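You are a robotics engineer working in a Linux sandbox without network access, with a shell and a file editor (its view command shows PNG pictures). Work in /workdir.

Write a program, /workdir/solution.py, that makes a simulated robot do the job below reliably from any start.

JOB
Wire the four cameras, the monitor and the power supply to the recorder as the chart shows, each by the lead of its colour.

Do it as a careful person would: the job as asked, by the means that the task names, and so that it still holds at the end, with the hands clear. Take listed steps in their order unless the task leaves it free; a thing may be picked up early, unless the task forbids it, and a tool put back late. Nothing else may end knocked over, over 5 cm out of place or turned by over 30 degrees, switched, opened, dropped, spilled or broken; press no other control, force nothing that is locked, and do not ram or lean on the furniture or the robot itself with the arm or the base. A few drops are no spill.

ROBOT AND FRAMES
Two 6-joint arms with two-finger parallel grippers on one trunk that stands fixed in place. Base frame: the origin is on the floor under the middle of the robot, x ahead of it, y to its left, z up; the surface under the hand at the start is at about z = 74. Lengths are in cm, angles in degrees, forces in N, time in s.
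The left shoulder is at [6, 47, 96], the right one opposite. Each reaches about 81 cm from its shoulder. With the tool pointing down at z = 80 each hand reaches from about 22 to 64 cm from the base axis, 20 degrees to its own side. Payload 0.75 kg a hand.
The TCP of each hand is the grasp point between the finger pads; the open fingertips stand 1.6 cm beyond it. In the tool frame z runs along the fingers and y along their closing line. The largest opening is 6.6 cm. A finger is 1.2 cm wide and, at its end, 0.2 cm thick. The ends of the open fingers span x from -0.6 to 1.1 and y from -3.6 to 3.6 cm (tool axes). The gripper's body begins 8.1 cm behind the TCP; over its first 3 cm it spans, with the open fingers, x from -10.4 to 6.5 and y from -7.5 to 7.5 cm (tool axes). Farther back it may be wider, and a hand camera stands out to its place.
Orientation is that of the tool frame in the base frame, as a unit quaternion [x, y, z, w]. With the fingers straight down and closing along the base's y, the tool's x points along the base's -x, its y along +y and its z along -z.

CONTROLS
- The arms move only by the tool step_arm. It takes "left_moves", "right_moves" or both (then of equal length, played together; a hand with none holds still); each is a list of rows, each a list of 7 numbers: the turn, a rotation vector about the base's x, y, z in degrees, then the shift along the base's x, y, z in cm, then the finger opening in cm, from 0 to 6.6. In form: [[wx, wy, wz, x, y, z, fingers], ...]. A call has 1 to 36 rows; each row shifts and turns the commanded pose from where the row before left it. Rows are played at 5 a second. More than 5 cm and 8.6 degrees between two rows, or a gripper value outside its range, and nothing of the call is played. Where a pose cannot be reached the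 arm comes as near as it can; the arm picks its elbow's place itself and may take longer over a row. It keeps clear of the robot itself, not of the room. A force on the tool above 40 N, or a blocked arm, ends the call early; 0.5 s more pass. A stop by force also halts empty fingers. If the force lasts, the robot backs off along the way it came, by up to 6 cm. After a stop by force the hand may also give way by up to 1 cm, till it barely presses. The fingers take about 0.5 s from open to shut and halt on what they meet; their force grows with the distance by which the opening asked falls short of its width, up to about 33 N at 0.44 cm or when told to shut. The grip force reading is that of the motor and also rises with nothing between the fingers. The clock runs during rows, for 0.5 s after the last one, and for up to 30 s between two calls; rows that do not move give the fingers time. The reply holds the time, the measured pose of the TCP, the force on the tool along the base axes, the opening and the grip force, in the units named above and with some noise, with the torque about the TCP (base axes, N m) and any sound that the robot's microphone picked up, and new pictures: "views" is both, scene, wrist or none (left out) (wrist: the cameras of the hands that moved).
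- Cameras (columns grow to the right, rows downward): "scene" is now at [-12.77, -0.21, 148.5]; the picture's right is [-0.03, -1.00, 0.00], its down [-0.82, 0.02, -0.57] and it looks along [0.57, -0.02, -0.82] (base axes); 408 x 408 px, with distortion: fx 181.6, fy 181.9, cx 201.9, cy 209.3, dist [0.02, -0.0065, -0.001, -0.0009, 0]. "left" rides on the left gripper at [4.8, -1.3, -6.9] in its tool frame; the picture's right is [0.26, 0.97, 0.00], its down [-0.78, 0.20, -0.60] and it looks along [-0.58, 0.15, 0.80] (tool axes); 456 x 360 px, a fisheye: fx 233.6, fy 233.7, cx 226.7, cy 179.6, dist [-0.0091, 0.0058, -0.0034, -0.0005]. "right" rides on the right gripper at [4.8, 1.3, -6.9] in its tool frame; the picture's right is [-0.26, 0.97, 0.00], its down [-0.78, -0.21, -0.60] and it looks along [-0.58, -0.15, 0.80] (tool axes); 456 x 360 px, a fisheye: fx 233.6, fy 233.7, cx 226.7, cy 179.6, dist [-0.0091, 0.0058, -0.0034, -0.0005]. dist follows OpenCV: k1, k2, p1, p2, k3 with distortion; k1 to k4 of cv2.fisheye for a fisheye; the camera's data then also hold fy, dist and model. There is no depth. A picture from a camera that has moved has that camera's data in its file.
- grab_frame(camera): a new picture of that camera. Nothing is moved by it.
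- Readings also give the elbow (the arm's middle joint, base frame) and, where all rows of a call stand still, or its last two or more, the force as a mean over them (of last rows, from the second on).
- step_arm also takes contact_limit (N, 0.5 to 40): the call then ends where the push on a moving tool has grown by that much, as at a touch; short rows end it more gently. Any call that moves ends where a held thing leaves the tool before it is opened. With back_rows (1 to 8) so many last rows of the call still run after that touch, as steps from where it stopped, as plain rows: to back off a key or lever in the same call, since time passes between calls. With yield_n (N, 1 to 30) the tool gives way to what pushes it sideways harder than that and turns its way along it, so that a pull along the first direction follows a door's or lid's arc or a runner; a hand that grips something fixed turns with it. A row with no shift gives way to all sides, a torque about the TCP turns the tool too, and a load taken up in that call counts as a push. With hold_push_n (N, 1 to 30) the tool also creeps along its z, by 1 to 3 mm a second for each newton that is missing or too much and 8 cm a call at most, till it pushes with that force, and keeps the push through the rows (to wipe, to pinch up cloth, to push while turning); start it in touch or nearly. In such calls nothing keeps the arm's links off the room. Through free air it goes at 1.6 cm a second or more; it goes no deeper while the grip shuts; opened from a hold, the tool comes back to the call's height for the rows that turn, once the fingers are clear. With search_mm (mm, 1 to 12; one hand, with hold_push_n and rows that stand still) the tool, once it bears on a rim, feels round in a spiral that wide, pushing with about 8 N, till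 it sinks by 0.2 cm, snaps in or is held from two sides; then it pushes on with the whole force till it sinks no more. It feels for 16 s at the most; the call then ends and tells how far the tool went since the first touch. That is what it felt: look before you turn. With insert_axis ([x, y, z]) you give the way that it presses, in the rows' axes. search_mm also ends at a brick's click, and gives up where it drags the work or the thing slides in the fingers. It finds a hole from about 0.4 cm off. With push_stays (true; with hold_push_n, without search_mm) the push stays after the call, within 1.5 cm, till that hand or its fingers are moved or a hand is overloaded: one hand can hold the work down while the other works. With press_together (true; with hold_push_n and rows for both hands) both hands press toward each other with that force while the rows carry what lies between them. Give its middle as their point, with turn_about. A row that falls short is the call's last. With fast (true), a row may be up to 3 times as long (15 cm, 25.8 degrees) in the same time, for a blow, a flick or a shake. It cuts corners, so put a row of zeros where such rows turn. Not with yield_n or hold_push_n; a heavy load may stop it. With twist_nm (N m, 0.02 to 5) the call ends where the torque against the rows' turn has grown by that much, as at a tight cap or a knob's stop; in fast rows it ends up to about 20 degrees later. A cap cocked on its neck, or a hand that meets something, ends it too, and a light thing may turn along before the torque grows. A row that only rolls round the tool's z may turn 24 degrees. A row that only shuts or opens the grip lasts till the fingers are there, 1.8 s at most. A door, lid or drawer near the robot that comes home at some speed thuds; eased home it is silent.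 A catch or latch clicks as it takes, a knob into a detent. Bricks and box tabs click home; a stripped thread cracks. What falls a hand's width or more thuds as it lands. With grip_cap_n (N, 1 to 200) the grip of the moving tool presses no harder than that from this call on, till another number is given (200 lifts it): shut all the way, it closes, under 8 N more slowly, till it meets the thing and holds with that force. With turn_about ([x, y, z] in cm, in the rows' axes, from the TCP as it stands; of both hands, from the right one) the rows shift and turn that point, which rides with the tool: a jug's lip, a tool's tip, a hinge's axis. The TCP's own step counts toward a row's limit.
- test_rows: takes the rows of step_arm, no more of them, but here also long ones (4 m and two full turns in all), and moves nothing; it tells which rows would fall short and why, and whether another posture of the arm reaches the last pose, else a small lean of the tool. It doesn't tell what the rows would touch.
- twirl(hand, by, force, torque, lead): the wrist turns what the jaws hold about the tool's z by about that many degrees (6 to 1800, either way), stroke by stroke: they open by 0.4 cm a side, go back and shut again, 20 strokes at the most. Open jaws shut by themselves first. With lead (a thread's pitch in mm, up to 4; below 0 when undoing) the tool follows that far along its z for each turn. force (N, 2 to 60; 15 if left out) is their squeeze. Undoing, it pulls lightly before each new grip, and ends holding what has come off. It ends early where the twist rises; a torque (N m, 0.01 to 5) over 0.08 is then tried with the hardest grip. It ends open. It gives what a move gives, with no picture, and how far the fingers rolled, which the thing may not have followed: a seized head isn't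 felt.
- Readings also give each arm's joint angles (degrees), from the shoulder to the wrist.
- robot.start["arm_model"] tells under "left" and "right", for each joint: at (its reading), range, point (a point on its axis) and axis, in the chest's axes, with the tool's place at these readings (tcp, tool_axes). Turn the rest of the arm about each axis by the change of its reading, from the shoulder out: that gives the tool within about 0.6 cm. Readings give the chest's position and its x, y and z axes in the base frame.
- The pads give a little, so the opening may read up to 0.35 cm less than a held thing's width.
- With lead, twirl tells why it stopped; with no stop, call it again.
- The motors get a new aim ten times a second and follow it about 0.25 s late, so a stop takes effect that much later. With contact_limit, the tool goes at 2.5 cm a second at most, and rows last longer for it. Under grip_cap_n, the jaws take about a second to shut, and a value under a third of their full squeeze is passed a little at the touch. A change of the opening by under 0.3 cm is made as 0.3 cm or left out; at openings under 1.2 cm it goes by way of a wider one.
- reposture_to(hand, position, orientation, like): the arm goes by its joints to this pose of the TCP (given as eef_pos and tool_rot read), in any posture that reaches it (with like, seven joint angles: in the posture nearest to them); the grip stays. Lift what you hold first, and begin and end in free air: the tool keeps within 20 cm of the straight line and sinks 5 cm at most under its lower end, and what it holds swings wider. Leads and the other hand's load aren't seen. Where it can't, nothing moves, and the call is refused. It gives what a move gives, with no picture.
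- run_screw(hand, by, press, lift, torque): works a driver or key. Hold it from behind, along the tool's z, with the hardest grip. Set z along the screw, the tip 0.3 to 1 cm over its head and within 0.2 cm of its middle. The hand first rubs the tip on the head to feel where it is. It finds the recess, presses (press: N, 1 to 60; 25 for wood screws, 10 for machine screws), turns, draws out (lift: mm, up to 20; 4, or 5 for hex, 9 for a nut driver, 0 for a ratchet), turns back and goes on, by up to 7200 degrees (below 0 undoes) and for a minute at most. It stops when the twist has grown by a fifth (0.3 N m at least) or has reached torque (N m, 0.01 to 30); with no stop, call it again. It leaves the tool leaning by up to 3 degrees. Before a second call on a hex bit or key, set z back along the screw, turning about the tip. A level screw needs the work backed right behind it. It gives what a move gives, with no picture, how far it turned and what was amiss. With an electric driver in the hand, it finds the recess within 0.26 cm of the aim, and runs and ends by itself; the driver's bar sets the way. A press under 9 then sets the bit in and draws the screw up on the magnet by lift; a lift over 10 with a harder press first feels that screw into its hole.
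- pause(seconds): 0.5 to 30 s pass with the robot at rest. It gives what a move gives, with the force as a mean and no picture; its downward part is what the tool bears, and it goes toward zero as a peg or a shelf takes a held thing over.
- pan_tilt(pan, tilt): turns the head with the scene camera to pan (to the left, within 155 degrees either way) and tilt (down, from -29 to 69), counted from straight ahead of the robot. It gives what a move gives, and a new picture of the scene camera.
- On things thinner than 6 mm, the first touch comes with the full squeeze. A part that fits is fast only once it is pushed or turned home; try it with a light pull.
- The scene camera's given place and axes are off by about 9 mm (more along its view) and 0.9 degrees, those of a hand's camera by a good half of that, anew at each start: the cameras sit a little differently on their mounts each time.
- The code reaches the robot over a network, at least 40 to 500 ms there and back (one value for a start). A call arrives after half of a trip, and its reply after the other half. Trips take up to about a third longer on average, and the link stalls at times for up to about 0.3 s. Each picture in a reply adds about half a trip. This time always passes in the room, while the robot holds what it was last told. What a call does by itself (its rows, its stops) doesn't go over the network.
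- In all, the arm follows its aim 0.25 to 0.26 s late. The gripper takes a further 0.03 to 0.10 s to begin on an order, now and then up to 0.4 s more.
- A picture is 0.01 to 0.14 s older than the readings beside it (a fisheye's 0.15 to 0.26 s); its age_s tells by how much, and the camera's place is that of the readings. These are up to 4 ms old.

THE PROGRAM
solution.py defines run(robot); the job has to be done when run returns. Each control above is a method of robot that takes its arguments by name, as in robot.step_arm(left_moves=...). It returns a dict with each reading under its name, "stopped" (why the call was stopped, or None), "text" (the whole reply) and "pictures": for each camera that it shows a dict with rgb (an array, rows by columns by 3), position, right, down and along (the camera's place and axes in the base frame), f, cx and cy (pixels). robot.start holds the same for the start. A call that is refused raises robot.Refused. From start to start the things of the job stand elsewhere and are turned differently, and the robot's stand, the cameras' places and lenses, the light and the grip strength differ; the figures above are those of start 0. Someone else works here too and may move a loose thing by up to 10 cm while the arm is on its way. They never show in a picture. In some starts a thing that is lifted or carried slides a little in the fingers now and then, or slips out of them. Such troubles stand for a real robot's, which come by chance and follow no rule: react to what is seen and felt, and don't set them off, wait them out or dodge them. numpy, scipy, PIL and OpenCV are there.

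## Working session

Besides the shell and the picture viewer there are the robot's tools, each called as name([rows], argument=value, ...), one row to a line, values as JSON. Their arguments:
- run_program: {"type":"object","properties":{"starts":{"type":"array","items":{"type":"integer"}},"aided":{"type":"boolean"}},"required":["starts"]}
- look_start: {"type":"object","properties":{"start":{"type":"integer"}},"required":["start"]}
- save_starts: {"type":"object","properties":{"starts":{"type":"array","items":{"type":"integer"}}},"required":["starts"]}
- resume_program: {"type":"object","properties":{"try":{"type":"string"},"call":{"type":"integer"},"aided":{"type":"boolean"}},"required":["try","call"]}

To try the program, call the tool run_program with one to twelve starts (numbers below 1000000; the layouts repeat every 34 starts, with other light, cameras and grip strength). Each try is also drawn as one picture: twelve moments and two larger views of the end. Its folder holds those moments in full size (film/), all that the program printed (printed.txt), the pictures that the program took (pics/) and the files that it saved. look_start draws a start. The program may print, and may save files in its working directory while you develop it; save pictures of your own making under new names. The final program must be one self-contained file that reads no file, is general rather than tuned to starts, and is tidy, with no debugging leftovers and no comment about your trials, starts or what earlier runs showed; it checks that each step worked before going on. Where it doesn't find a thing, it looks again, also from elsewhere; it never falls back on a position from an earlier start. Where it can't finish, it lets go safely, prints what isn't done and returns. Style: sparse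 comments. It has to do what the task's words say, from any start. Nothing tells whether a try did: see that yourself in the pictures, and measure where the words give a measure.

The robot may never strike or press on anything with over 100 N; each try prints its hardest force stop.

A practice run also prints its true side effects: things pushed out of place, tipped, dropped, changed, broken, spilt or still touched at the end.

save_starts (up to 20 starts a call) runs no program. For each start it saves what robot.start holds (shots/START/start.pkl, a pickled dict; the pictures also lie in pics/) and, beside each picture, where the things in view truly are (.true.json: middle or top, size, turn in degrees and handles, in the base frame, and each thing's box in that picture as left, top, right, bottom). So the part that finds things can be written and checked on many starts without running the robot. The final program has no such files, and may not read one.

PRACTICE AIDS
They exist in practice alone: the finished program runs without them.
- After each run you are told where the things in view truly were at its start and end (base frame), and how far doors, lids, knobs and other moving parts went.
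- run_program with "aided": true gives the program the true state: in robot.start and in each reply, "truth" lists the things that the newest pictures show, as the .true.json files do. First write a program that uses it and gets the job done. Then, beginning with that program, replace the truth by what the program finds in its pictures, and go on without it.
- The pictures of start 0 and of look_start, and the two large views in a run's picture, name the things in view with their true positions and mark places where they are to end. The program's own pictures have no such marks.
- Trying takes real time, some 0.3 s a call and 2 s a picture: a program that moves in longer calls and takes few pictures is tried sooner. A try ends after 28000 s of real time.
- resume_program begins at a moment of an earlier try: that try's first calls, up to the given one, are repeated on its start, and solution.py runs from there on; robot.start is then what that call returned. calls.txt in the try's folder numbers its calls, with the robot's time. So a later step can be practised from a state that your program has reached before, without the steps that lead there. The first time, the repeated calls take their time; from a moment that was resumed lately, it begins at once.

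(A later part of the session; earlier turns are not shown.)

```bash
cd /workdir; cat src/7_job*
```

```text
# ---------------------------------------------------------------- the job

WIRING = {'green': ('CAM B', 'CH 1'), 'red': ('CAM A', 'CH 2'), 'blue': ('CAM D', 'CH 3'), 'yellow': ('CAM C', 'CH 4'),
          'black': ('supply', '48 V'), 'white': ('monitor', 'VIDEO')}
STIFFNESS = np.array([1.2, 4.5, 4.5, .65, .9, .4])
# force, and the yaw and rise by which the plug is rocked
PUSHES = ((8, 0, 0), (14, 0, 0), (19, 0, 0), (22, 0, 3), (24, -3, 0), (26, 3, 0), (28, 0, -3), (32, 0, 4), (36, -3, 1), (40, 3, 1))
TIME_LIMIT = 3000


class Held:
    """A plug in a hand; H is its pose in the tool's frame."""

    def __init__(self, arm, colour, G):
        self.arm, self.colour, self.shape, self.width = arm, colour, SHAPES[KINDS[colour]], arm.width
        self.aim = arm.read
        H = inv(arm.tool) @ G
        ahead = H[:3, 0] * (1, 0, 1) / norm(H[::2, 0])
        self.H = pose(H[:3, 3] * (1, 0, 1), np.c_[ahead, (0, 1, 0), np.cross(ahead, (0, 1, 0))])
        # A grip wider than the boot holds it askew.
        skew = np.degrees(max(0, arm.width - self.shape.boot[1] - .02) / self.shape.boot[2]) * 1.5
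        self.H = self.H @ facing(roll=np.clip(wrap(angles(inv(self.H) @ H)[2], 180), -skew, skew))

    @property
    def pose(self):
        return self.arm.tool @ self.H

    @property
    def gone(self):
        return self.arm.width < self.width - .35

    @property
    def tip(self):
        return mapped(self.pose, (self.shape.reach, 0, 0))

    def check(self):
        if self.gone:
            raise Trouble('the %s plug slipped out' % self.colour)

    def carry(self, *targets, **options):
        self.arm.move(*(T @ inv(self.H) for T in targets), **options)
        self.aim = self.arm.read
        self.check()

    def refit(self, trust=1.):
        """Looks how the plug sits in the fingers. Gives how far its tip is from where it was taken to be; None if unclear."""
        view, tip = self.arm.look(), self.tip
        seen, shows = gripped_sighting(view, self.colour, self.pose, trust)
        if shows > 4 and (seen.filled > .3 or self.colour == 'white' and seen.spilt < .35):
            self.H = inv(self.arm.tool) @ seen.T
            return norm(self.tip - tip)

    def fit_for(self, port, seated):
        """Whether it is held well enough to be pushed home."""
        x, _, z = mapped(inv(self.H), (.4, 0, 1.53))
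        T = home_pose(port) @ inv(self.H)
        return -1.2 < x < .8 and z < .2 and clearance(T, self.width + 1, seated) > .05 and self.arm.strain(T) < 4.5

    def joints(self, tip, force=0., sway=0., rock=(0, 0)):
        """Joint aims for the tip at a point, pushing along the ports' axis: the joints are soft, so their give is added."""
        arm, calibration = self.arm, self.arm.rig.calibration
        plug = facing(tip, *rock) @ pose((-self.shape.reach, 0, 0))
        wrist = pose((0, 0, -WRIST), turn((-np.degrees(sway / WRIST), 0, 0))) @ pose((0, 0, WRIST))
        q = calibration.joints(arm.name, nudged(plug @ inv(self.H) @ wrist, -arm.bias), arm.q)
        if q is None:
            raise Trouble('the %s hand cannot reach' % arm.name)
        push = force * calibration.parts(arm.name)[0][:3, 0]
        tool, J = arm.chain.forward(q, True)
        lever = tool[:3, :3] @ self.H[:3, 3] / 100
        return q + (J[:3].T @ push * 1.8 / np.pi + J[3:].T @ np.cross(lever, push)) / STIFFNESS

    def steer(self, route):
        """Plays joint aims from the last aim on, which in contact is not where the arm stands."""
        stopped = self.arm.play(self.arm.rows(route, 0, self.aim))['stopped']
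        self.aim = self.arm.read if stopped else self.arm.chain.forward(route[-1])
        self.check()
        return not stopped

    def enter(self, port):
        """Rests the tip on the face above the port and slides it down, swaying, till it drops into the hole."""
        y = PORTS[port][1]
        spot = np.array([0, y, PORT_Z + .6])
        self.steer([self.joints(spot - (back, 0, 0), force) for back, force in ((1, 0), (.6, 0), (.3, 0), (0, 1), (0, 3), (0, 3), (0, 3))])
        # Swaying frees the joints' friction, and the tip then creeps away from the shoulder.
        self.H = self.H @ pose((min(0, .05 - self.tip[0]), 0, 0))
        face, spot = self.tip[0], spot + (spot - self.tip) * (0, 1, 1) + (.1, .4 * self.arm.side, -.15)
        middle, drop = 0, .15
        for _ in range(9):
            if self.tip[0] > face + .2 or self.tip[2] < PORT_Z - .45:
                break
            self.steer([self.joints(spot - (0, 0, drop * i / 9), 3, middle + .6 * np.sin(i * np.pi / 3)) for i in range(1, 10)])
            miss = self.tip[1] - y - .1
            spot, middle = spot - (0, 0, drop), np.clip(middle - .8 * miss, -.8, .8)
            drop = .18 if abs(miss) < .4 and self.tip[0] < face + .1 else .05
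        return self.tip[0] > face + .15

    def push_home(self):
        """Pushes harder and harder, rocking the plug a little, until it snaps in. Gives whether it did."""
        # The hole's lead-in has pivoted the plug between the fingers by as much as the hand is off in height.
        self.H = self.H @ facing(rise=np.clip(np.degrees((PORT_Z - self.tip[2]) / self.shape.reach), -4, 4))
        rig, trim, start = self.arm.rig, 0, self.tip
        snaps, lift = rig.snaps, .4 * ramp(self.arm.q[2], 100, 120)
        for force, *rock in PUSHES:
            if self.steer([self.joints(self.tip + (0, 0, lift), force * share, 0, rock) + trim for share in (.8, 1, 1, 1)]):
                trim = trim + .6 * (self.joints(self.tip, 0, 0, rock) - self.arm.q)
            lift = np.clip(lift + 2 * (PORT_Z + .03 - self.tip[2]), -.6, 1.2)
            if rig.snaps > snaps or norm((self.tip - start)[1:]) > .6 or self.tip[0] > self.shape.tip[0] + .4:
                break
        self.steer([self.joints(self.tip, 1)] * 2)
        return rig.snaps > snaps

    def draw_out(self):
        for force in (8, 14, 19, 24, 29):
            if self.tip[0] > -.2 and self.tip[2] > PORT_Z - 1:
                self.steer([self.joints(self.tip - (.6, 0, 0), -force * share) for share in (.8, 1, 1, .5, 0)])

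    def inside(self, port):
        return self.tip[0] > .1 and norm(self.tip[1:] - (PORTS[port][1], PORT_Z)) < .7


class Job:
    def __init__(self, rig, wiring):
        self.rig, self.wiring, self.planner = rig, wiring, Planner(rig.arms, wiring)
        self.seated, self.plans = self.planner.seated, self.planner.plans
        self.active, self.view, self.on_side = None, None, False
        self.expected, self.order = {}, list(wiring)
        self.entered = {}  # the ports in which a plug was left, and whether it snapped

    def use(self, arm):
        """Only one hand is over the table at a time."""
        if self.active not in (None, arm):
            self.rig.park(self.active)
        self.active = arm

    def look_from(self, places, grip=6.6):
        """A view from the easiest of the (cost, arm, pose) places."""
        _, arm, T = min(places, key=lambda p: p[0] + p[1].strain(p[2]) + 1.5 * (p[1] is not self.active))
        self.use(arm)
        arm.go(arm.raised(), T, grip=grip, within=2, rest=2)
        self.view = arm.look()
        return self.view

    # ---- finding plugs

    def survey(self, x, y):
        """Looks down on the table near x, y and brings the plans up to date."""
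        x, y = np.clip(x - 3, -20, -10), np.clip(y, -26, 26)
        view = self.look_from([(shift / 5, arm, hand_pose((x, y + arm.side * shift, 17), 0, -10))
                               for arm in self.rig.arms for shift in (0, 5, 10, 15)])
        plans, seen = plan_view(view)
        for colour, plan in self.plans.items():
            plan[seen] = plans[colour][seen]
        return view, plans

    def side(self, colour, port):
        """1 for the left one of a lead's two ports, -1 for the right one."""
        return np.sign(PORTS[port][1] - np.mean([PORTS[p][1] for p in self.wiring[colour]]))

    def fitness(self, colour, port, G):
        """Above zero for a plug that is the lead's right end for the port."""
        if self.planner.anchors(colour):
            return norm(G[:3, 3] - self.planner.anchors(colour)[0]) - 5
        return self.side(colour, port) * (G[1, 3] + 40 * G[1, 0])

    def find(self, colour, port):
        """The loose plug for the port, freshly seen, or None."""
        side, fitness = self.side(colour, port), lambda G: self.fitness(colour, port, G)
        known = [G[:2, 3] for G in sorted(boot_candidates(self.plans[colour], colour), key=fitness) if fitness(G) > 0]
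        x, y = self.expected.pop(colour, known[-1] if known else (-14, 20 * side))
        places = [(x, y)] + sorted(itertools.product((-7, -18), (-25, -9, 9, 25)), key=lambda p: abs(p[1] - y) - abs(p[0] - x) / 2)
        checks = 3
        while places:
            place = places.pop(0)
            view, plans = self.survey(*place)
            found = [seen for seen in loose_plugs(view, colour, plans[colour]) if fitness(seen.T) > 0]
            if found:
                seen = max(found, key=lambda seen: fitness(seen.T) + 100 * seen.score)
                if seen.score > .82 or norm(seen.T[:2, 3] - place) < 4 or not checks:
                    return seen.T
                places.insert(0, seen.T[:2, 3])
                checks -= 1

    def inspect(self, colour, port):
        """The pose of the plug that is in the port, or None."""
        home, y = home_pose(port), PORTS[port][1]
        for shift, x, z in ((None, 0, 0), (0, -6, 8), (2.5, -4, 9), (-2.5, -8, 7)):
            if shift is not None:
                self.look_from([(abs(pitch - 22) / 20, arm, hand_pose((x, y + shift, z), 0, pitch))
                                for arm in self.rig.arms for pitch in (10, 22, 34)])
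            elif self.view is None or norm(self.view.T[:3, 3] - home[:3, 3]) > 19:
                continue
            seen = best_sighting(self.view, colour, [home, shifted(home, (-.6, 0, 0))], (.22, .08, .08, 1.5, 2, 2))
            if seen.plausible and seen.match > .65 and (shift is not None or self.is_home(seen.T, port)):
                return seen.T

    def is_home(self, G, port):
        return G is not None and home_pose(port)[0, 3] - G[0, 3] < .3

    # ---- handling

    def take(self, grasp, G, correct):
        """Comes down on G in steps, correcting it from each look, and shuts the fingers."""
        arm, via = grasp.arm, [shifted(grasp.tool(G), (0, 0, TRAVEL_Z - max(G[2, 3], 1)))]
        self.use(arm)
        self.view = None
        for height in (5, 1.8):
            arm.go(*via, shifted(grasp.tool(G), (0, 0, height)), grip=max(grasp.opening, grasp.width + 1.6), rest=2, within=.6)
            G, via = correct(arm.look(), G), []
            if clearance(grasp.tool(G), grasp.opening, self.seated) < -.1 or arm.strain(grasp.tool(G), grasp.opening) == np.inf:
                raise Trouble('there is no room for the hand')
        if arm.grip - grasp.opening > .35:
            arm.set_grip(grasp.opening)
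        arm.go(grasp.tool(G), stride=.6, within=.17, tries=2)
        arm.set_grip(0)
        return G

    def spot_plug(self, colour, view, G):
        seen = loose_sighting(view, colour, G)
        near = [seen] if seen.score > .6 else loose_plugs(view, colour, plan_view(view)[0][colour])
        near = [seen.T for seen in near if norm(seen.T[:2, 3] - G[:2, 3]) < 3 and seen.T[:3, 0] @ G[:3, 0] > .8]
        if not near:
            raise Trouble('the %s plug is not where it seemed to be' % colour)
        return near[0]

    def spot_cord(self, colour, view, C):
        plan = plan_view(view)[0][colour] * (norm(GRID - C[:3, 3], axis=2) < 5)
        near = [(along_sight(view, P[:3, 3], .3), angles(P)[0]) for P in cord_points(plan, .5)]
        p, yaw = min(near, key=lambda n: norm(n[0] - C[:3, 3]), default=(np.full(3, np.inf), 0))
        if norm(p - C[:3, 3]) > 2:
            raise Trouble('the %s lead is not where it seemed to be' % colour)
        return facing(p, angles(C)[0] + wrap(yaw - angles(C)[0], 180))

    def pick(self, colour, G, grasp):
        def correct(view, G):
            G = self.spot_plug(colour, view, G)
            options = [(skew + .3 * (lean != grasp.lean), lean) for skew, lean in leans_for(colour, rolled(G, colour, 9))]
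            grasp.lean, = cheapest(options, lambda _, lean: (grasp.effort(G, self.seated, lean), [lean]), 9) or [grasp.lean]
            return G

        _, width, height = SHAPES[KINDS[colour]].boot
        G = self.take(grasp, G, correct)
        if abs(grasp.arm.width - width) > .16:
            self.on_side = abs(grasp.arm.width - height) < .08
            raise Trouble('the grip on the %s plug is %.2f cm wide' % (colour, grasp.arm.width))
        return Held(grasp.arm, colour, G)

    def let_go(self, arm, opening):
        arm.set_grip(opening)
        T = arm.tool
        arm.go(shifted(T, (0, 0, 2.5)), shifted(T, (-2 * (T[0, 3] > -6), 0, max(3, TRAVEL_Z - 1 - T[2, 3]))), within=2, stride=2)

    def overhang(self, colour):
        """The places where a cord reaches the table's edge."""
        beyond = lambda P: (P[:, 0] < -5) & ~on_table(P, 1.1)
        return [C for C in cord_points(self.plans[colour], 1.1) if beyond(mapped(C, [(-1.5, 0, 0), (1.5, 0, 0)])).any()]

    def cord_end(self, colour, port):
        """Where a lead whose plug is not in sight leaves the table or ends, facing outwards."""
        points = cord_points(self.plans[colour])
        if not points:
            raise Trouble('the %s lead is not in sight' % colour)
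        C = max(self.overhang(colour) or points, key=lambda C: self.fitness(colour, port, pose(C[:3, 3])))
        nearby = np.mean([P[:3, 3] for P in points if norm(P[:3, 3] - C[:3, 3]) < 12], 0)
        return C @ facing(yaw=180 * ((C[:3, 3] - nearby) @ C[:3, 0] < 0))

    def shift(self, colour, G, port):
        """Takes the lead behind its plug and lays the plug down flat in a free place. Without G it pulls the cord's end in."""
        seen, planner = G is not None, self.planner
        G = G if seen else self.cord_end(colour, port)
        plan = planner.relocation(colour, G, port, 90 if self.on_side else rolled(G, colour, 20) * seen, seen)
        if plan is None:
            raise Trouble('no hand can take the %s lead to a free place' % colour)
        grasp, C, spot, target = plan
        arm = grasp.arm
        planner.failed.append(grasp.kind)
        planner.failed_places.append(C[:2, 3])
        self.take(grasp, C, lambda view, P: (self.spot_plug if C is G else self.spot_cord)(colour, view, P))
        if not .25 < arm.width < .9:
            raise Trouble('the grip on the %s lead is %.2f cm wide' % (colour, arm.width))
        planner.failed.pop()
        self.plans[colour][:], self.expected[colour], self.on_side = 0, spot[:2, 3], False
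        way = (target - arm.tool)[:3, 3] * (1, 1, 0)
        way *= min(1, 2 / (norm(way) + 1e-6))
        arm.move(shifted(arm.tool, way + (0, 0, .6)), shifted(arm.tool, way + (0, 0, 3)), shifted(target, (0, 0, 3)), stride=1.5)
        arm.move(shifted(target, (0, 0, .4)), stride=1.5)
        self.let_go(arm, 2.2)

    def lift(self, held):
        """A pose above the plug, a little towards its cord and clear of the devices."""
        T = held.pose @ pose((-1, 0, 0))
        if T[0, 3] > -4 and T[2, 3] > 2.8:
            return shifted(T, (-3, 0, 0))
        return pose((min(T[0, 3], max(T[0, 3] - 2, -6)), T[1, 3], 6.5), T[:3, :3])

    def lay(self, held, port):
        """Puts a plug down before the port; farther back its stiff cord would push other leads off the table."""
        arm, y = held.arm, PORTS[port][1]
        reached = lambda S: arm.strain(S @ inv(held.H)) < 5 and clearance(S @ inv(held.H), 3, self.seated) > 0
        spots = self.planner.free_spots(held.colour, port, (-8, y), np.sign(y) * np.array([0, 30]) * (1 if abs(y) > 10 else -1))
        spot = next((S for S in spots if reached(S) and all(abs(S[1, 3] - PORTS[p][1]) > 2.5 or S[0, 3] < -13 for p in self.seated)), None)
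        if spot is not None:
            self.expected[held.colour] = spot[:2, 3]
            held.carry(shifted(spot, (0, 0, 5)), stride=2)
            tips = mapped(spot @ inv(held.H), finger_points(held.width))[:, 2].min()
            held.carry(shifted(spot, (0, 0, .3 - min(tips, 0))), stride=2)
        self.let_go(arm, held.width + 1.5)

    def offer(self, held, port):
        """Brings the tip into the port's hole. The plug is first measured farther back, where only the table shows behind it."""
        before = shifted(port_pose(port, 1.8), (0, 0, 1))
        back = facing(port_pose(port, 7)[:3, 3] + (0, 0, 2), rise=np.clip(18 - angles(inv(held.H) @ DOWN)[1], -15, 0))
        held.carry(self.lift(held), shifted(back, (0, 0, 1.5)), back, stride=2, rest=2)
        for _ in range(4):
            if held.refit() is None or not held.fit_for(port, self.seated):
                raise Trouble('the %s plug sits badly in the fingers' % held.colour)
            held.carry(before, stride=1.5, rest=2)
            if (held.refit(2.5) or 0) < .5 and norm(gap(held.pose, before) * (1, 1, .5, .1, .1, .1)) < 1.3:
                if held.enter(port):
                    return
                held.steer([held.joints(held.tip - (way, 0, 0)) for way in (1, 2, 2.5)])
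            held.carry(back, stride=1.5, rest=2)
        raise Trouble('the %s plug does not go into %s' % (held.colour, port))

    def plug_in(self, held, port, stuck):
        """Only a snap shows that a plug is home. Without one it is drawn out and tried anew."""
        home = False
        if stuck:
            held.refit()
            home = held.push_home()
        for _ in range(3):
            if home:
                break
            held.draw_out()
            if held.inside(port):
                break
            self.entered.pop(port, None)
            self.offer(held, port)
            self.entered[port] = False
            home = held.push_home()
        self.entered[port] = home
        if home:
            self.seated.add(port)
        elif not held.inside(port):
            del self.entered[port]
            raise Trouble('the %s plug missed %s' % (held.colour, port))
        self.let_go(held.arm, held.width + 1.1)

    def expect_other_end(self, colour, G, port):
        """Notes where the lead's other end will be once this one is in its port."""
        others = [P[:2, 3] for P in boot_candidates(self.plans[colour], colour) if norm(P[:2, 3] - G[:2, 3]) > 15]
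        other = others[0] if others else (G @ pose((-CORD_LENGTH, 0, 0)))[:2, 3]
        way = other - port_pose(port, 4)[:2, 3]
        self.expected[colour] = other - way * max(0, 1 - (CORD_LENGTH - 2) / norm(way))

    def advance(self, colour, port, misses):
        """Takes one plug to the port, or at least to a better place."""
        G = self.inspect(colour, port) if port in self.entered else None
        if self.is_home(G, port) and self.entered[port]:
            return self.seated.add(port)
        stuck = G is not None
        G = G if stuck else self.find(colour, port)
        easy = G is not None and not self.on_side and misses < 2
        grasp = self.planner.direct(colour, G, port, 9 + 20 * stuck) if easy or stuck else None
        if grasp is None:
            return self.shift(colour, G, port)
        self.planner.failed.append(grasp.kind)
        held = self.pick(colour, G, grasp)
        self.expect_other_end(colour, G, port)
        self.plans[colour][:] = 0
        try:
            self.plug_in(held, port, stuck)
        except Trouble:
            self.expected[colour] = held.pose[:2, 3]
            if not held.gone and not held.inside(port):
                self.lay(held, port)
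            raise

    def recover(self):
        """Opens a hand that is down on the table or at a port, and lifts it."""
        arm = self.active
        try:
            if arm.grip == 0 or arm.tool[2, 3] < 8:
                self.let_go(arm, max(arm.width + 1, 2.4) if arm.grip == 0 else arm.grip)
        except Trouble as trouble:
            print(trouble)

    def attempt(self, step, *arguments):
        """Gives whether the step worked. If not, the hand lets go and comes clear."""
        try:
            step(*arguments)
        except Trouble as trouble:
            print(trouble)
            self.recover()
            return False
        return True

    def forget_misses(self):
        self.planner.failed, self.planner.failed_places, self.on_side = [], [], False

    def connect(self, colour, port):
        self.forget_misses()
        misses = 0
        for _ in range(8):
            if port in self.seated or self.rig.time > TIME_LIMIT:
                return
            if self.attempt(self.advance, colour, port, misses):
                misses = 0
            elif misses and not cord_points(self.plans[colour]) and colour not in self.expected:
                return
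            else:
                misses = (misses + 1) % 4

    def check(self, colour, port):
        if not self.is_home(self.inspect(colour, port), port):
            self.seated.remove(port)

    def prepare(self):
        for arm in self.rig.arms[::-1]:
            self.rig.park(arm)
        for arm in self.rig.arms:
            self.use(arm)
            self.rig.calibrate(arm)
            self.survey(-12, 20 * arm.side)
        nearness = lambda colour: max((C[0, 3] for C in cord_points(self.plans[colour])), default=-30)
        self.order = sorted(self.wiring, key=nearness, reverse=True)

    def secure(self, waiting):
        """A loose lead that reaches over the table's edge could slide off: it is pulled in and put first."""
        for y in (18 * self.active.side, -18 * self.active.side):
            self.survey(-17, y)
        at_risk = lambda colour: not self.planner.anchors(colour) and bool(self.overhang(colour))
        waiting.sort(key=at_risk, reverse=True)
        colour = waiting[0]
        self.forget_misses()
        for _ in range(3):
            if at_risk(colour):
                x, y = self.overhang(colour)[0][:2, 3]
                self.attempt(self.shift, colour, None, min(self.wiring[colour], key=lambda port: abs(PORTS[port][1] - y)))
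                self.expected.pop(colour, None)
                self.survey(x, y)

    def work(self):
        colours = {port: colour for colour, ports in self.wiring.items() for port in ports}
        for _ in range(3):
            waiting = [colour for colour in self.order if not self.seated.issuperset(self.wiring[colour])]
            while waiting and self.rig.time < TIME_LIMIT:
                self.attempt(self.secure, waiting)
                for port in self.wiring[waiting.pop(0)]:
                    self.connect(colours[port], port)
            for port in sorted(self.seated, key=lambda port: -self.active.side * PORTS[port][1]):
                self.attempt(self.check, colours[port], port)
            if len(self.seated) == len(PORTS):
                break


def run(robot):
    job = None
    try:
        job = Job(Rig(robot), WIRING)
        job.prepare()
        job.work()
    except Trouble as trouble:
        print('stopped:', trouble)
    if job and job.active:
        job.recover()
        try:
            job.rig.park(job.active, 6.6)
        except Trouble as trouble:
            print(trouble)
    missing = [port for port in PORTS if not job or port not in job.seated]
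    print('not connected: ' + ', '.join(missing) if missing else 'all twelve plugs are home')
```

```bash
cd /workdir; cat src/5_arm.py src/6_plan.py; cat /tmp/xp.py; cat tools/xr.sh
```

```text
# ---------------------------------------------------------------- arms

WRIST = 20
PLATE_FRONT, PLATE_TOP = 17.3, 84.1
TRAVEL_Z = 11
# x, y to the hand's side, z, pitch, opening
CALIBRATION_POSES = ((-17, 15, 17, 12, 6.6), (-11, 10, 9, 25, 4), (-14, 19, 13, 18, 6.6), (-18, 6, 19, 8, 5),
                     (-14, 8, 12, 22, 6.6), (-19, 12, 22, 15, 3))


class Trouble(Exception):
    """A step did not work; the caller may look again and retry."""


def hand_pose(p, yaw=0., pitch=0., roll=0.):
    """Tool pose with the camera behind, fingers swung forward from straight down by pitch."""
    return facing(p, yaw, 0, roll) @ facing(rise=pitch) @ DOWN


def blend(A, B, laps):
    """The way from A to B as a function of 0..1, and its length in rows; laps adds whole turns about the vertical."""
    yaws = [angles(T @ DOWN)[0] for T in (A, B)]
    tilts = [gap(np.eye(4), facing(yaw=-yaw) @ T @ DOWN)[3:] for yaw, T in zip(yaws, (A, B))]
    swing, lean, shift = wrap(yaws[1] - yaws[0]) + 360 * laps, tilts[1] - tilts[0], B[:3, 3] - A[:3, 3]
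    way = lambda s: facing(A[:3, 3] + s * shift, yaws[0] + s * swing) @ pose(R=turn(tilts[0] + s * lean)) @ DOWN
    return way, norm(shift), abs(swing) + norm(lean)


class Arm:
    def __init__(self, rig, name):
        self.rig, self.name, self.side = rig, name, 1 if name == 'left' else -1
        self.bias, self.mount = np.zeros(6), None
        self.update(rig.robot.start)
        self.grip = min(self.width, 6.6)

    def update(self, reply):
        get = lambda key: reply[self.name + '_' + key]
        self.read = pose(get('eef_pos'), Rotation.from_quat(get('tool_rot')).as_matrix())
        self.q = np.array(get('joint angles'), float)[self.chain.used]
        self.width, self.force = get('grip_width'), np.array(get('wrist_force'))

    @property
    def chain(self):
        return self.rig.calibration.chains[self.name]

    @property
    def tool(self):
        return nudged(self.rig.calibration.tool(self.name, self.q, self.read), self.bias)

    def slack(self, q):
        """Degrees left to the nearest joint limit."""
        return min((q - self.chain.range[:, 0]).min(), (self.chain.range[:, 1] - q).min())

    def strain(self, T, opening=3.):
        """How awkward a tool pose is for this arm: 0 if easy, infinite if out of reach."""
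        calibration = self.rig.calibration
        base = calibration.parts(self.name)[0] @ T
        out = mapped(base, (0, 0, -WRIST)) - self.chain.points[1]
        swing = -np.degrees(np.arctan2(out[1], out[0]))
        seed = np.array([swing * self.side, 25, 85, 0, 60, wrap(swing + angles(base @ DOWN)[0]) * self.side])
        q = calibration.joints(self.name, T, seed) if norm(out) < 62 else None
        if q is None or self.slack(q) < 8 or q[2] < 32 or q[4] < 13:
            return np.inf
        # The robot keeps the hand as it reads it off its own plate; the true hand has to stay off as well.
        P = np.vstack([mapped(tool, np.vstack([RAILS, finger_points(opening)])) for tool in (self.chain.forward(q), base)])
        room = np.maximum(P[:, 0] - PLATE_FRONT, P[:, 2] - PLATE_TOP).min()
        if room < 0:
            return np.inf
        return max(0, 80 - q[2]) / 20 + max(0, 25 - q[4]) / 6 + max(0, 20 - self.slack(q)) / 12 + 3 * max(0, .8 - room)

    def route(self, targets, stride=3., start=None):
        """Joint readings, a row apart, along straight lines through the targets; None if the arm can't follow."""
        A, q = start or (self.tool, self.q)
        route = []
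        for B in targets:
            for laps in (0, -1, 1):
                way, length, swing = blend(A, B, laps)
                count, leg = int(max(1, np.ceil(length / stride), np.ceil(swing / 7.5))), [q]
                for s in np.arange(1, count + 1) / count:
                    step = self.rig.calibration.joints(self.name, nudged(way(s), -self.bias), leg[-1])
                    if step is None or self.slack(step) < min(3, self.slack(q) - .5):
                        break
                    parts = int(np.ceil(abs(step - leg[-1]).max() / 12 + 1e-6))
                    leg += list(np.linspace(leg[-1], step, parts + 1)[1:])
                else:
                    break
            else:
                return None
            route += leg[1:]
            A, q = B, leg[-1]
        return route

    def rows(self, route, grip, start=None):
        poses, rows = [self.read if start is None else start] + [self.chain.forward(q) for q in route], []
        for A, B in zip(poses, poses[1:]):
            step = gap(A, B)
            parts = int(max(1, np.ceil(norm(step[:3]) / 4.8), np.ceil(norm(step[3:]) / 8.4)))
            rows += [[*(step[3:] / parts), *(step[:3] / parts), grip]] * parts
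        return rows

    def play(self, rows):
        for i in range(0, len(rows), 36):
            moves = {self.name + '_moves': [[float(v) for v in row] for row in rows[i:i + 36]]}
            try:
                reply = self.rig.note(self.rig.robot.step_arm(views='none', **moves))
            except self.rig.robot.Refused as refusal:
                raise Trouble('a move was refused: %s' % refusal)
            if reply['stopped']:
                break
        self.grip = rows[-1][6]
        return reply

    def move(self, *targets, grip=None, stride=3., rest=1):
        """One pass through the targets. Where the robot's plate is in the way, the hand backs off it."""
        grip = self.grip if grip is None else grip
        if norm(gap(self.tool, targets[-1])[:3]) > 6:
            self.bias = np.zeros(6)
        route = self.route(targets, stride)
        if route is None:
            raise Trouble('the %s hand cannot reach' % self.name)
        if "robot's body" in self.play(self.rows(route, grip) + [[0] * 6 + [grip]] * rest)['text']:
            self.play([[0, 0, 0, .6, 0, .6, grip]])

    def go(self, *targets, within=.8, tries=3, **options):
        """Moves through the targets and trims the end pose."""
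        for _ in range(tries):
            self.move(*targets, **options)
            targets, miss = targets[-1:], gap(self.tool, targets[-1])
            if norm(miss[:3]) < within and norm(miss[3:]) < 1 + 4 * within:
                return
        if norm(miss[:3]) > within + 1:
            raise Trouble('the %s hand was held up' % self.name)

    def raised(self):
        return shifted(self.tool, (0, 0, max(0, TRAVEL_Z - self.tool[2, 3])))

    def set_grip(self, grip):
        for _ in range(3):
            if not self.play([[0] * 6 + [grip]] * 2)['stopped']:
                break

    def picture(self):
        view = View(self.rig.robot.grab_frame(camera=self.name)['pictures'][self.name])
        self.read = view.stated @ inv(self.stated_mount)
        return view

    def look(self, view=None):
        """A placed picture from this hand. It also refreshes the calibration."""
        view, calibration = view or self.picture(), self.rig.calibration
        mask_fingers(view, self.mount, self.width)
        tool, view.edges = calibration.fit(view, self.name, self.q, self.read, self.mount)
        self.bias = gap(calibration.tool(self.name, self.q, self.read), tool)
        view.T = tool @ self.mount
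        table = table_colour(view)
        self.table = self.table if table is None else table
        view.tints = tints(view, self.table)
        return view


class Rig:
    def __init__(self, robot):
        self.robot, self.time, self.snaps = robot, 0, 0
        self.calibration = Calibration(robot.start, self.locate_bench())
        self.arms = [Arm(self, name) for name in HANDS]

    def note(self, reply):
        self.time = reply['t']
        self.snaps += 'snap' in str(reply.get('heard'))
        for arm in self.arms:
            arm.update(reply)
        return reply

    def locate_bench(self):
        bench = find_bench(View(self.robot.start['pictures']['scene']))
        for pan, tilt in ((0, 48), (12, 42), (-12, 42)):
            if bench is None:
                bench = find_bench(View(self.robot.pan_tilt(pan=pan, tilt=tilt)['pictures']['scene']))
        if bench is None:
            raise Trouble('the chart is not in sight')
        return bench

    def calibrate(self, arm):
        """Finds the camera's seat on the hand and the arm's errors."""
        first = View(self.robot.start['pictures'][arm.name])
        reading = pose(self.robot.start[arm.name + '_eef_pos'], Rotation.from_quat(self.robot.start[arm.name + '_tool_rot']).as_matrix())
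        arm.stated_mount, arm.table = inv(reading) @ first.stated, np.array([170., 160, 150])
        seen, good = [(first, arm.width)], 0
        for x, y, z, pitch, grip in CALIBRATION_POSES:
            arm.go(hand_pose((x, y * arm.side, z), 0, pitch), grip=grip, within=2, rest=2)
            view = arm.picture()
            seen.append((view, arm.width))
            arm.mount = find_mount(seen, arm.stated_mount)
            if arm.mount is not None:
                clear = view.clear.copy()
                good += arm.look(view).edges >= 70
                view.clear = clear
            if good >= 2:
                return
        raise Trouble('the %s camera does not make out the bench' % arm.name)

    def park(self, arm, grip=None):
        """Lifts the hand and takes it out to its own side."""
        spot = inv(self.calibration.parts(arm.name)[0]) @ hand_pose((27, 40 * arm.side, 98))
        arm.go(arm.raised(), spot, within=3, grip=grip)


# ---------------------------------------------------------------- planning grasps

DEVICES = [((0, -36, -1), (40, 36, DEVICE_TOP)), ((8.5, -27.5, 0), (40, -13, 12.7)), ((8.5, 13, 0), (40, 27.5, 12.7))]
PITCHES = (12, 20, 28, 35)
LEANS = (0, 6, -6, 12, -12, 19, -19, 26, -26, 33, -33)
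RELEASE_LEANS = LEANS + (43, -43, 52, -52)
CORD_LENGTH, CORD_WIDTH, NECK = 40, .55, -2.6


def port_pose(port, back=0.):
    """Pose of a plug whose tip is that far before the port."""
    kind, y = PORTS[port]
    return pose((-SHAPES[kind].reach - back, y, PORT_Z))


def home_pose(port):
    return port_pose(port, -SHAPES[PORTS[port][0]].tip[0])


def clearance(T, opening, seated):
    """Least distance of a hand at T from the devices and the seated plugs, and of its body from the leads on the table."""
    body = mapped(T, BODY)
    P = np.vstack([mapped(T, finger_points(opening)), body])
    blocks = DEVICES + [((-4, PORTS[p][1] - .9, 0), (0, PORTS[p][1] + .9, PORT_Z + .6)) for p in seated]
    return min(body[:, 2].min() - 1.8, *(np.maximum(low - P, P - high).max(1).min() for low, high in blocks))


def levelled(T):
    """A loose plug's pose without its roll, and flat on the table unless it plainly lies on something."""
    yaw, rise, _ = angles(T)
    if T[2, 3] < .85 and abs(rise) < 8:
        return facing((*T[:2, 3], min(T[2, 3], .57) if T[2, 3] < .35 else .57), yaw)
    return facing((*T[:2, 3], max(T[2, 3], .57)), yaw, rise)


def rolled(T, colour, least):
    """How far a plug is rolled from lying flat. Pictures don't tell a small roll, nor a plug on its side."""
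    roll = wrap(angles(T)[2], 90 if KINDS[colour] == 'power' else 180)
    return roll if least < abs(roll) < 56 else 0


def leans_for(colour, roll):
    """Leans with which a plug can be gripped, and their cost. The broad video plug doesn't right itself in the grip."""
    leans = [lean for lean in LEANS if abs(lean - roll) <= 12 or lean == np.clip(roll, -33, 33)]
    return [(abs(lean - roll) / (4 if KINDS[colour] == 'video' else 10), lean) for lean in leans]


class Grasp:
    """A way to take a thing that lies at G: lean tips the hand sideways, flip turns it about, slide moves it to the tip."""

    def __init__(self, arm, pitch, lean=0, flip=0, slide=0., width=1.3, gape=1.3, depth=.6):
        self.arm, self.pitch, self.lean, self.flip, self.slide = arm, pitch, lean, flip, slide
        self.width, self.opening, self.depth = width, width + gape, depth
        self.kind = (arm.name, pitch, flip)

    def tool(self, G, lean=None):
        lean = self.lean if lean is None else lean
        T = levelled(G) @ facing((self.slide, 0, 0), roll=lean) @ hand_pose((0, 0, 0), self.flip, self.pitch) @ pose((-.4, 0, -1.53))
        tips = mapped(T, finger_points(self.width)[::24])
        height = max(tips[:, 2].mean() - self.depth - abs(lean) / 150, -.1) + .22 * max(0, abs(lean) - 37)
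        return shifted(T, (0, 0, height - tips[:, 2].min()))

    def effort(self, G, seated, lean=None):
        T = self.tool(G, lean)
        if clearance(T, self.opening, seated) < .35:
            return np.inf
        low = self.arm.strain(T, self.opening)
        return low if low == np.inf else max(low, self.arm.strain(shifted(T, (0, 0, 6)))) / 2


def covered(clutter, G, xs, ys):
    """The share of a patch, given in the axes of G, that other leads cover."""
    x, y = np.meshgrid(np.linspace(*xs, 8), np.linspace(*ys, 5))
    return float(plan_values(clutter, mapped(levelled(G), np.stack([x, y, 0 * x], -1))).mean())


def hindrance(clutter, G, slide, width, gape):
    """The cost of other leads lying where the fingers come down."""
    xs, near, far = (slide - .8, slide + .7), width / 2 + .15, (width + gape) / 2 + .2
    return 6 * (covered(clutter, G, xs, (near, far)) + covered(clutter, G, xs, (-far, -near)) + covered(clutter, G, xs, (-near, near)))


def cheapest(options, complete, limit):
    """The best of the (cost, ...) options below the limit, or None. complete gives the rest of an option's cost and its result."""
    best = None
    for cost, *option in sorted(options, key=lambda option: option[0]):
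        if cost < limit:
            rest, result = complete(limit - cost, *option)
            if cost + rest < limit:
                limit, best = cost + rest, result
    return best


class Planner:
    """Chooses grasps and places from what is known of the table."""

    def __init__(self, arms, wiring):
        self.arms, self.wiring, self.seated, self.strains = arms, wiring, set(), {}
        self.failed, self.failed_places = [], []
        self.plans = {colour: np.zeros(GRID.shape[:2], np.float32) for colour in wiring}

    def clutter(self, colour):
        return np.max([plan for c, plan in self.plans.items() if c != colour], 0) * (GRID[..., 0] < -.8)

    def anchors(self, colour):
        return [port_pose(port)[:3, 3] for port in self.wiring[colour] if port in self.seated]

    def takers(self, port):
        """The arms and pitches that work at the port, with their cost."""
        if port not in self.strains:
            strain = lambda arm, pitch: max(arm.strain(Grasp(arm, pitch).tool(port_pose(port, back))) for back in (-1, 5))
            self.strains[port] = [(strain(*kind), *kind) for kind in itertools.product(self.arms, PITCHES)]
        limit = max(2.3, min(s[0] for s in self.strains[port]) + .5)
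        return [(2 * strain + abs(pitch - 22) / 16, arm, pitch) for strain, arm, pitch in self.strains[port] if strain < limit]

    def direct(self, colour, G, port, limit=9):
        """A grasp with which the plug at G can go straight to the port, or None."""
        width, clutter, options = SHAPES[KINDS[colour]].boot[1], self.clutter(colour), []
        for gape, slide in itertools.product((1.3, .8), (0, -.35, .25)):
            hindered = hindrance(clutter, G, slide, width, gape)
            extra, depth = hindered + abs(slide) + .3 * (1.3 - gape), .6 if hindered > .3 or G[2, 3] > 2.5 else .9
            for (cost, arm, pitch), (skew, lean) in itertools.product(self.takers(port), leans_for(colour, rolled(G, colour, 20))):
                grasp = Grasp(arm, pitch, lean, 0, slide, width, gape, depth)
                if pitch > 15 or slide < 0:
                    options.append((cost + extra + skew + 1.5 * self.failed.count(grasp.kind), grasp))
        return cheapest(options, lambda _, grasp: (grasp.effort(G, self.seated), grasp), limit)

    def cord_holds(self, colour, G, seen):
        """The cost of each grasp on the lead behind the plug at G, the grasp, and the pose that it refers to."""
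        clutter, anchors = self.clutter(colour), self.anchors(colour)
        away = lambda C: norm(C[:2, 3] - G[:2, 3])
        points = [C for C in cord_points(self.plans[colour]) if away(C) > 4 * seen and all(norm(C[:3, 3] - a) > 10 for a in anchors)]
        along = lambda C: facing((*C[:2, 3], .3), angles(G)[0] + wrap(angles(C)[0] - angles(G)[0], 180))
        holds = [(G, NECK, 0.)] * seen + [(along(C), 0, .5 + away(C) / 4) for C in sorted(points, key=away)[:12]]
        for (C, slide, cost), gape in itertools.product(holds, (1.5, .9)):
            cost += hindrance(clutter, C, slide, CORD_WIDTH, gape) * 1.5 + .6 * (1.5 - gape)
            cost += 2 * sum(norm(C[:2, 3] - place) < 1.5 for place in self.failed_places)
            for arm, pitch, flip, lean in itertools.product(self.arms, (5, 20), (0, 180), LEANS):
                grasp = Grasp(arm, pitch, lean, flip, slide, CORD_WIDTH, gape)
                backwards = max(0, -np.cos(np.radians(angles(C)[0] + flip)))
                yield cost + abs(lean) / 15 + pitch / 60 + flip / 360 * (C is G) + backwards + self.failed.count(grasp.kind), grasp, C

    def swing(self, colour, C):
        """A place well on the table for the cord at C, and its yaw there. Pushed lengthwise a cord would only spring back."""
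        ends = self.anchors(colour) or [P[:3, 3] for P in cord_points(self.plans[colour])]
        x, y, _ = max(ends, key=lambda end: norm(end - C[:3, 3]))
        across = np.sqrt(max(norm(C[:2, 3] - (x, y)) ** 2 - (x + 12) ** 2, 25))
        new = min(y + across, y - across, key=lambda new: abs(new - C[1, 3]) + 3 * max(0, abs(new) - 22))
        before, after = np.degrees(np.arctan2((C[1, 3] - y, new - y), (C[0, 3] - x, -12 - x)))
        return (-12, np.clip(new, -26, 26)), [wrap(angles(C)[0] + after - before)]

    def relocation(self, colour, G, port, roll, seen):
        """How to take the plug at G by its lead to a free place and roll it flat: grasp, its pose, the place, the tool there."""
        yaw, spots, efforts = angles(G)[0], {}, {}

        def place(limit, grasp, C):
            effort, near = grasp.effort(C, self.seated), seen and norm(C[:2, 3] - G[:2, 3]) < 7
            if effort < limit and near not in spots:
                wish = np.clip(G[:2, 3] + G[:2, 0] * (3 if near else -4), (-13, -26), (-10, 26))
                yaws = [np.clip(yaw, -100, 100) * share for share in (1, .75)] if near else [yaw]
                found = list(itertools.islice(self.free_spots(colour, port, *((wish, yaws) if seen else self.swing(colour, G))), 40))
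                spots[near] = found[:6] + found[6::3]
            askew = lambda lean: max(0, abs(wrap(roll + lean - grasp.lean, 180)) - 10) / 4 + abs(lean - grasp.lean) / 60
            options = [(effort + askew(lean) + rank / 10, lean, rank) for lean in RELEASE_LEANS for rank in range(len(spots.get(near, ())))]
            for cost, lean, rank in sorted(option for option in options if option[0] < limit):
                P = spots[near][rank] @ inv(levelled(G)) @ C
                P[2, 3] = min(C[2, 3], .57)
                key = (grasp.kind, id(C), lean, rank)
                efforts[key] = efforts[key] if key in efforts else grasp.effort(P, self.seated, lean)
                if efforts[key] < 3:
                    return cost, (grasp, C, spots[near][rank], grasp.tool(P, lean))
            return np.inf, None

        return cheapest(self.cord_holds(colour, G, seen), place, 35)

    def free_spots(self, colour, port, wish, yaws):
        """Clear places near the wish from which a plug can go straight to the port; best first."""
        clutter, anchors = self.clutter(colour), self.anchors(colour)
        spots = [facing((x, y, .57), yaw) for x in np.arange(-19, -6, 1.5) for y in range(-30, 31, 2) for yaw in yaws]
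        spots = [S for S in spots if all(norm(S[:3, 3] - anchor) < CORD_LENGTH for anchor in anchors)]
        spots.sort(key=lambda S: norm(S[:2, 3] - wish) + abs(wrap(angles(S)[0] - yaws[0])) / 6 + max(0, -14 - S[0, 3])
                   + 80 * covered(clutter, S, (-3, 2.8), (-1.6, 1.6)))
        takers = [Grasp(arm, pitch) for _, arm, pitch in self.takers(port)]
        for S in spots:
            flat = facing(S[:3, 3], np.clip(angles(S)[0], -100, 100))
            if any(clearance(g.tool(flat), 3, self.seated) > 1.5 and g.arm.strain(g.tool(flat)) < 1.3 for g in takers):
                yield S

def run(robot):
    rig, arm, held = restore(robot); y = PORTS[PORT][1]; OUT = []; B = inv(np.array(V['bench'])); st = Held.steer
    def true():
        r = robot.grab_frame(camera=arm.name); c = [t for t in r['truth'] if V['colour'] in t['name'] and 'plug' in t['name']]
        t = min(c, key=lambda t: norm(mapped(B, t['centre']) - held.tip)); return 'T %s y%d r%d' % ((mapped(B, t['centre']) - (0, y, PORT_Z)).round(1), wrap(t['yaw'] + 90), t['tilt'] - 90)
    def out(t): OUT.append('%s %s <%.0f %.0f> F%s %s snaps %d' % (t, (held.tip - (0, y, PORT_Z)).round(2), *angles(held.pose)[:2], arm.force.round(), true(), rig.snaps))
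    try:
        out('start'); r = held.enter(PORT); out('enter %s' % r)
        def steer(s, route):
            r = st(s, route); out('  push' + '! '[r]); return r
        Held.steer = steer
        out('home %s' % held.push_home())
    except Trouble as e: out(str(e))
    print('\n'.join(OUT))
#!/bin/sh
# xr.sh RUN VIEWNO experiment.py : resume-experiment build with a restored arm that holds a plug (restore(robot))
cd /workdir; python3 - "$1" "$2" > /tmp/s0.py <<'P'
import pickle,sys,numpy as np
inv=np.linalg.inv
s=pickle.load(open('/workdir/runs/%s/calls.pkl'%sys.argv[1],'rb'))[0][2]
print('\nS0 =',repr({k:s[k] for k in ('arm_model','chest position','chest axes')}))
L=pickle.load(open('/workdir/runs/%s/log.pkl'%sys.argv[1],'rb'))[int(sys.argv[2])]; T0=L['view']['T']@inv(L['mount'])
V=dict(bench=L['bench'],hand=L['hand'],q=L['q'],read=L['read'],T0=T0,mount=L['mount'],stated=inv(L['read'])@L['view']['stated'],table=L['view']['table'],colour=L['fits'][-1][0],H=inv(T0)@L['fits'][-1][3])
print('V =',repr({k:v.tolist() if hasattr(v,'tolist') else v for k,v in V.items()})); print('# call',L['n'])
P
tail -1 /tmp/s0.py; cat src/[1-9]*.py /tmp/s0.py /tmp/xr.py $3 > solution.py; python3 -m py_compile solution.py
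```

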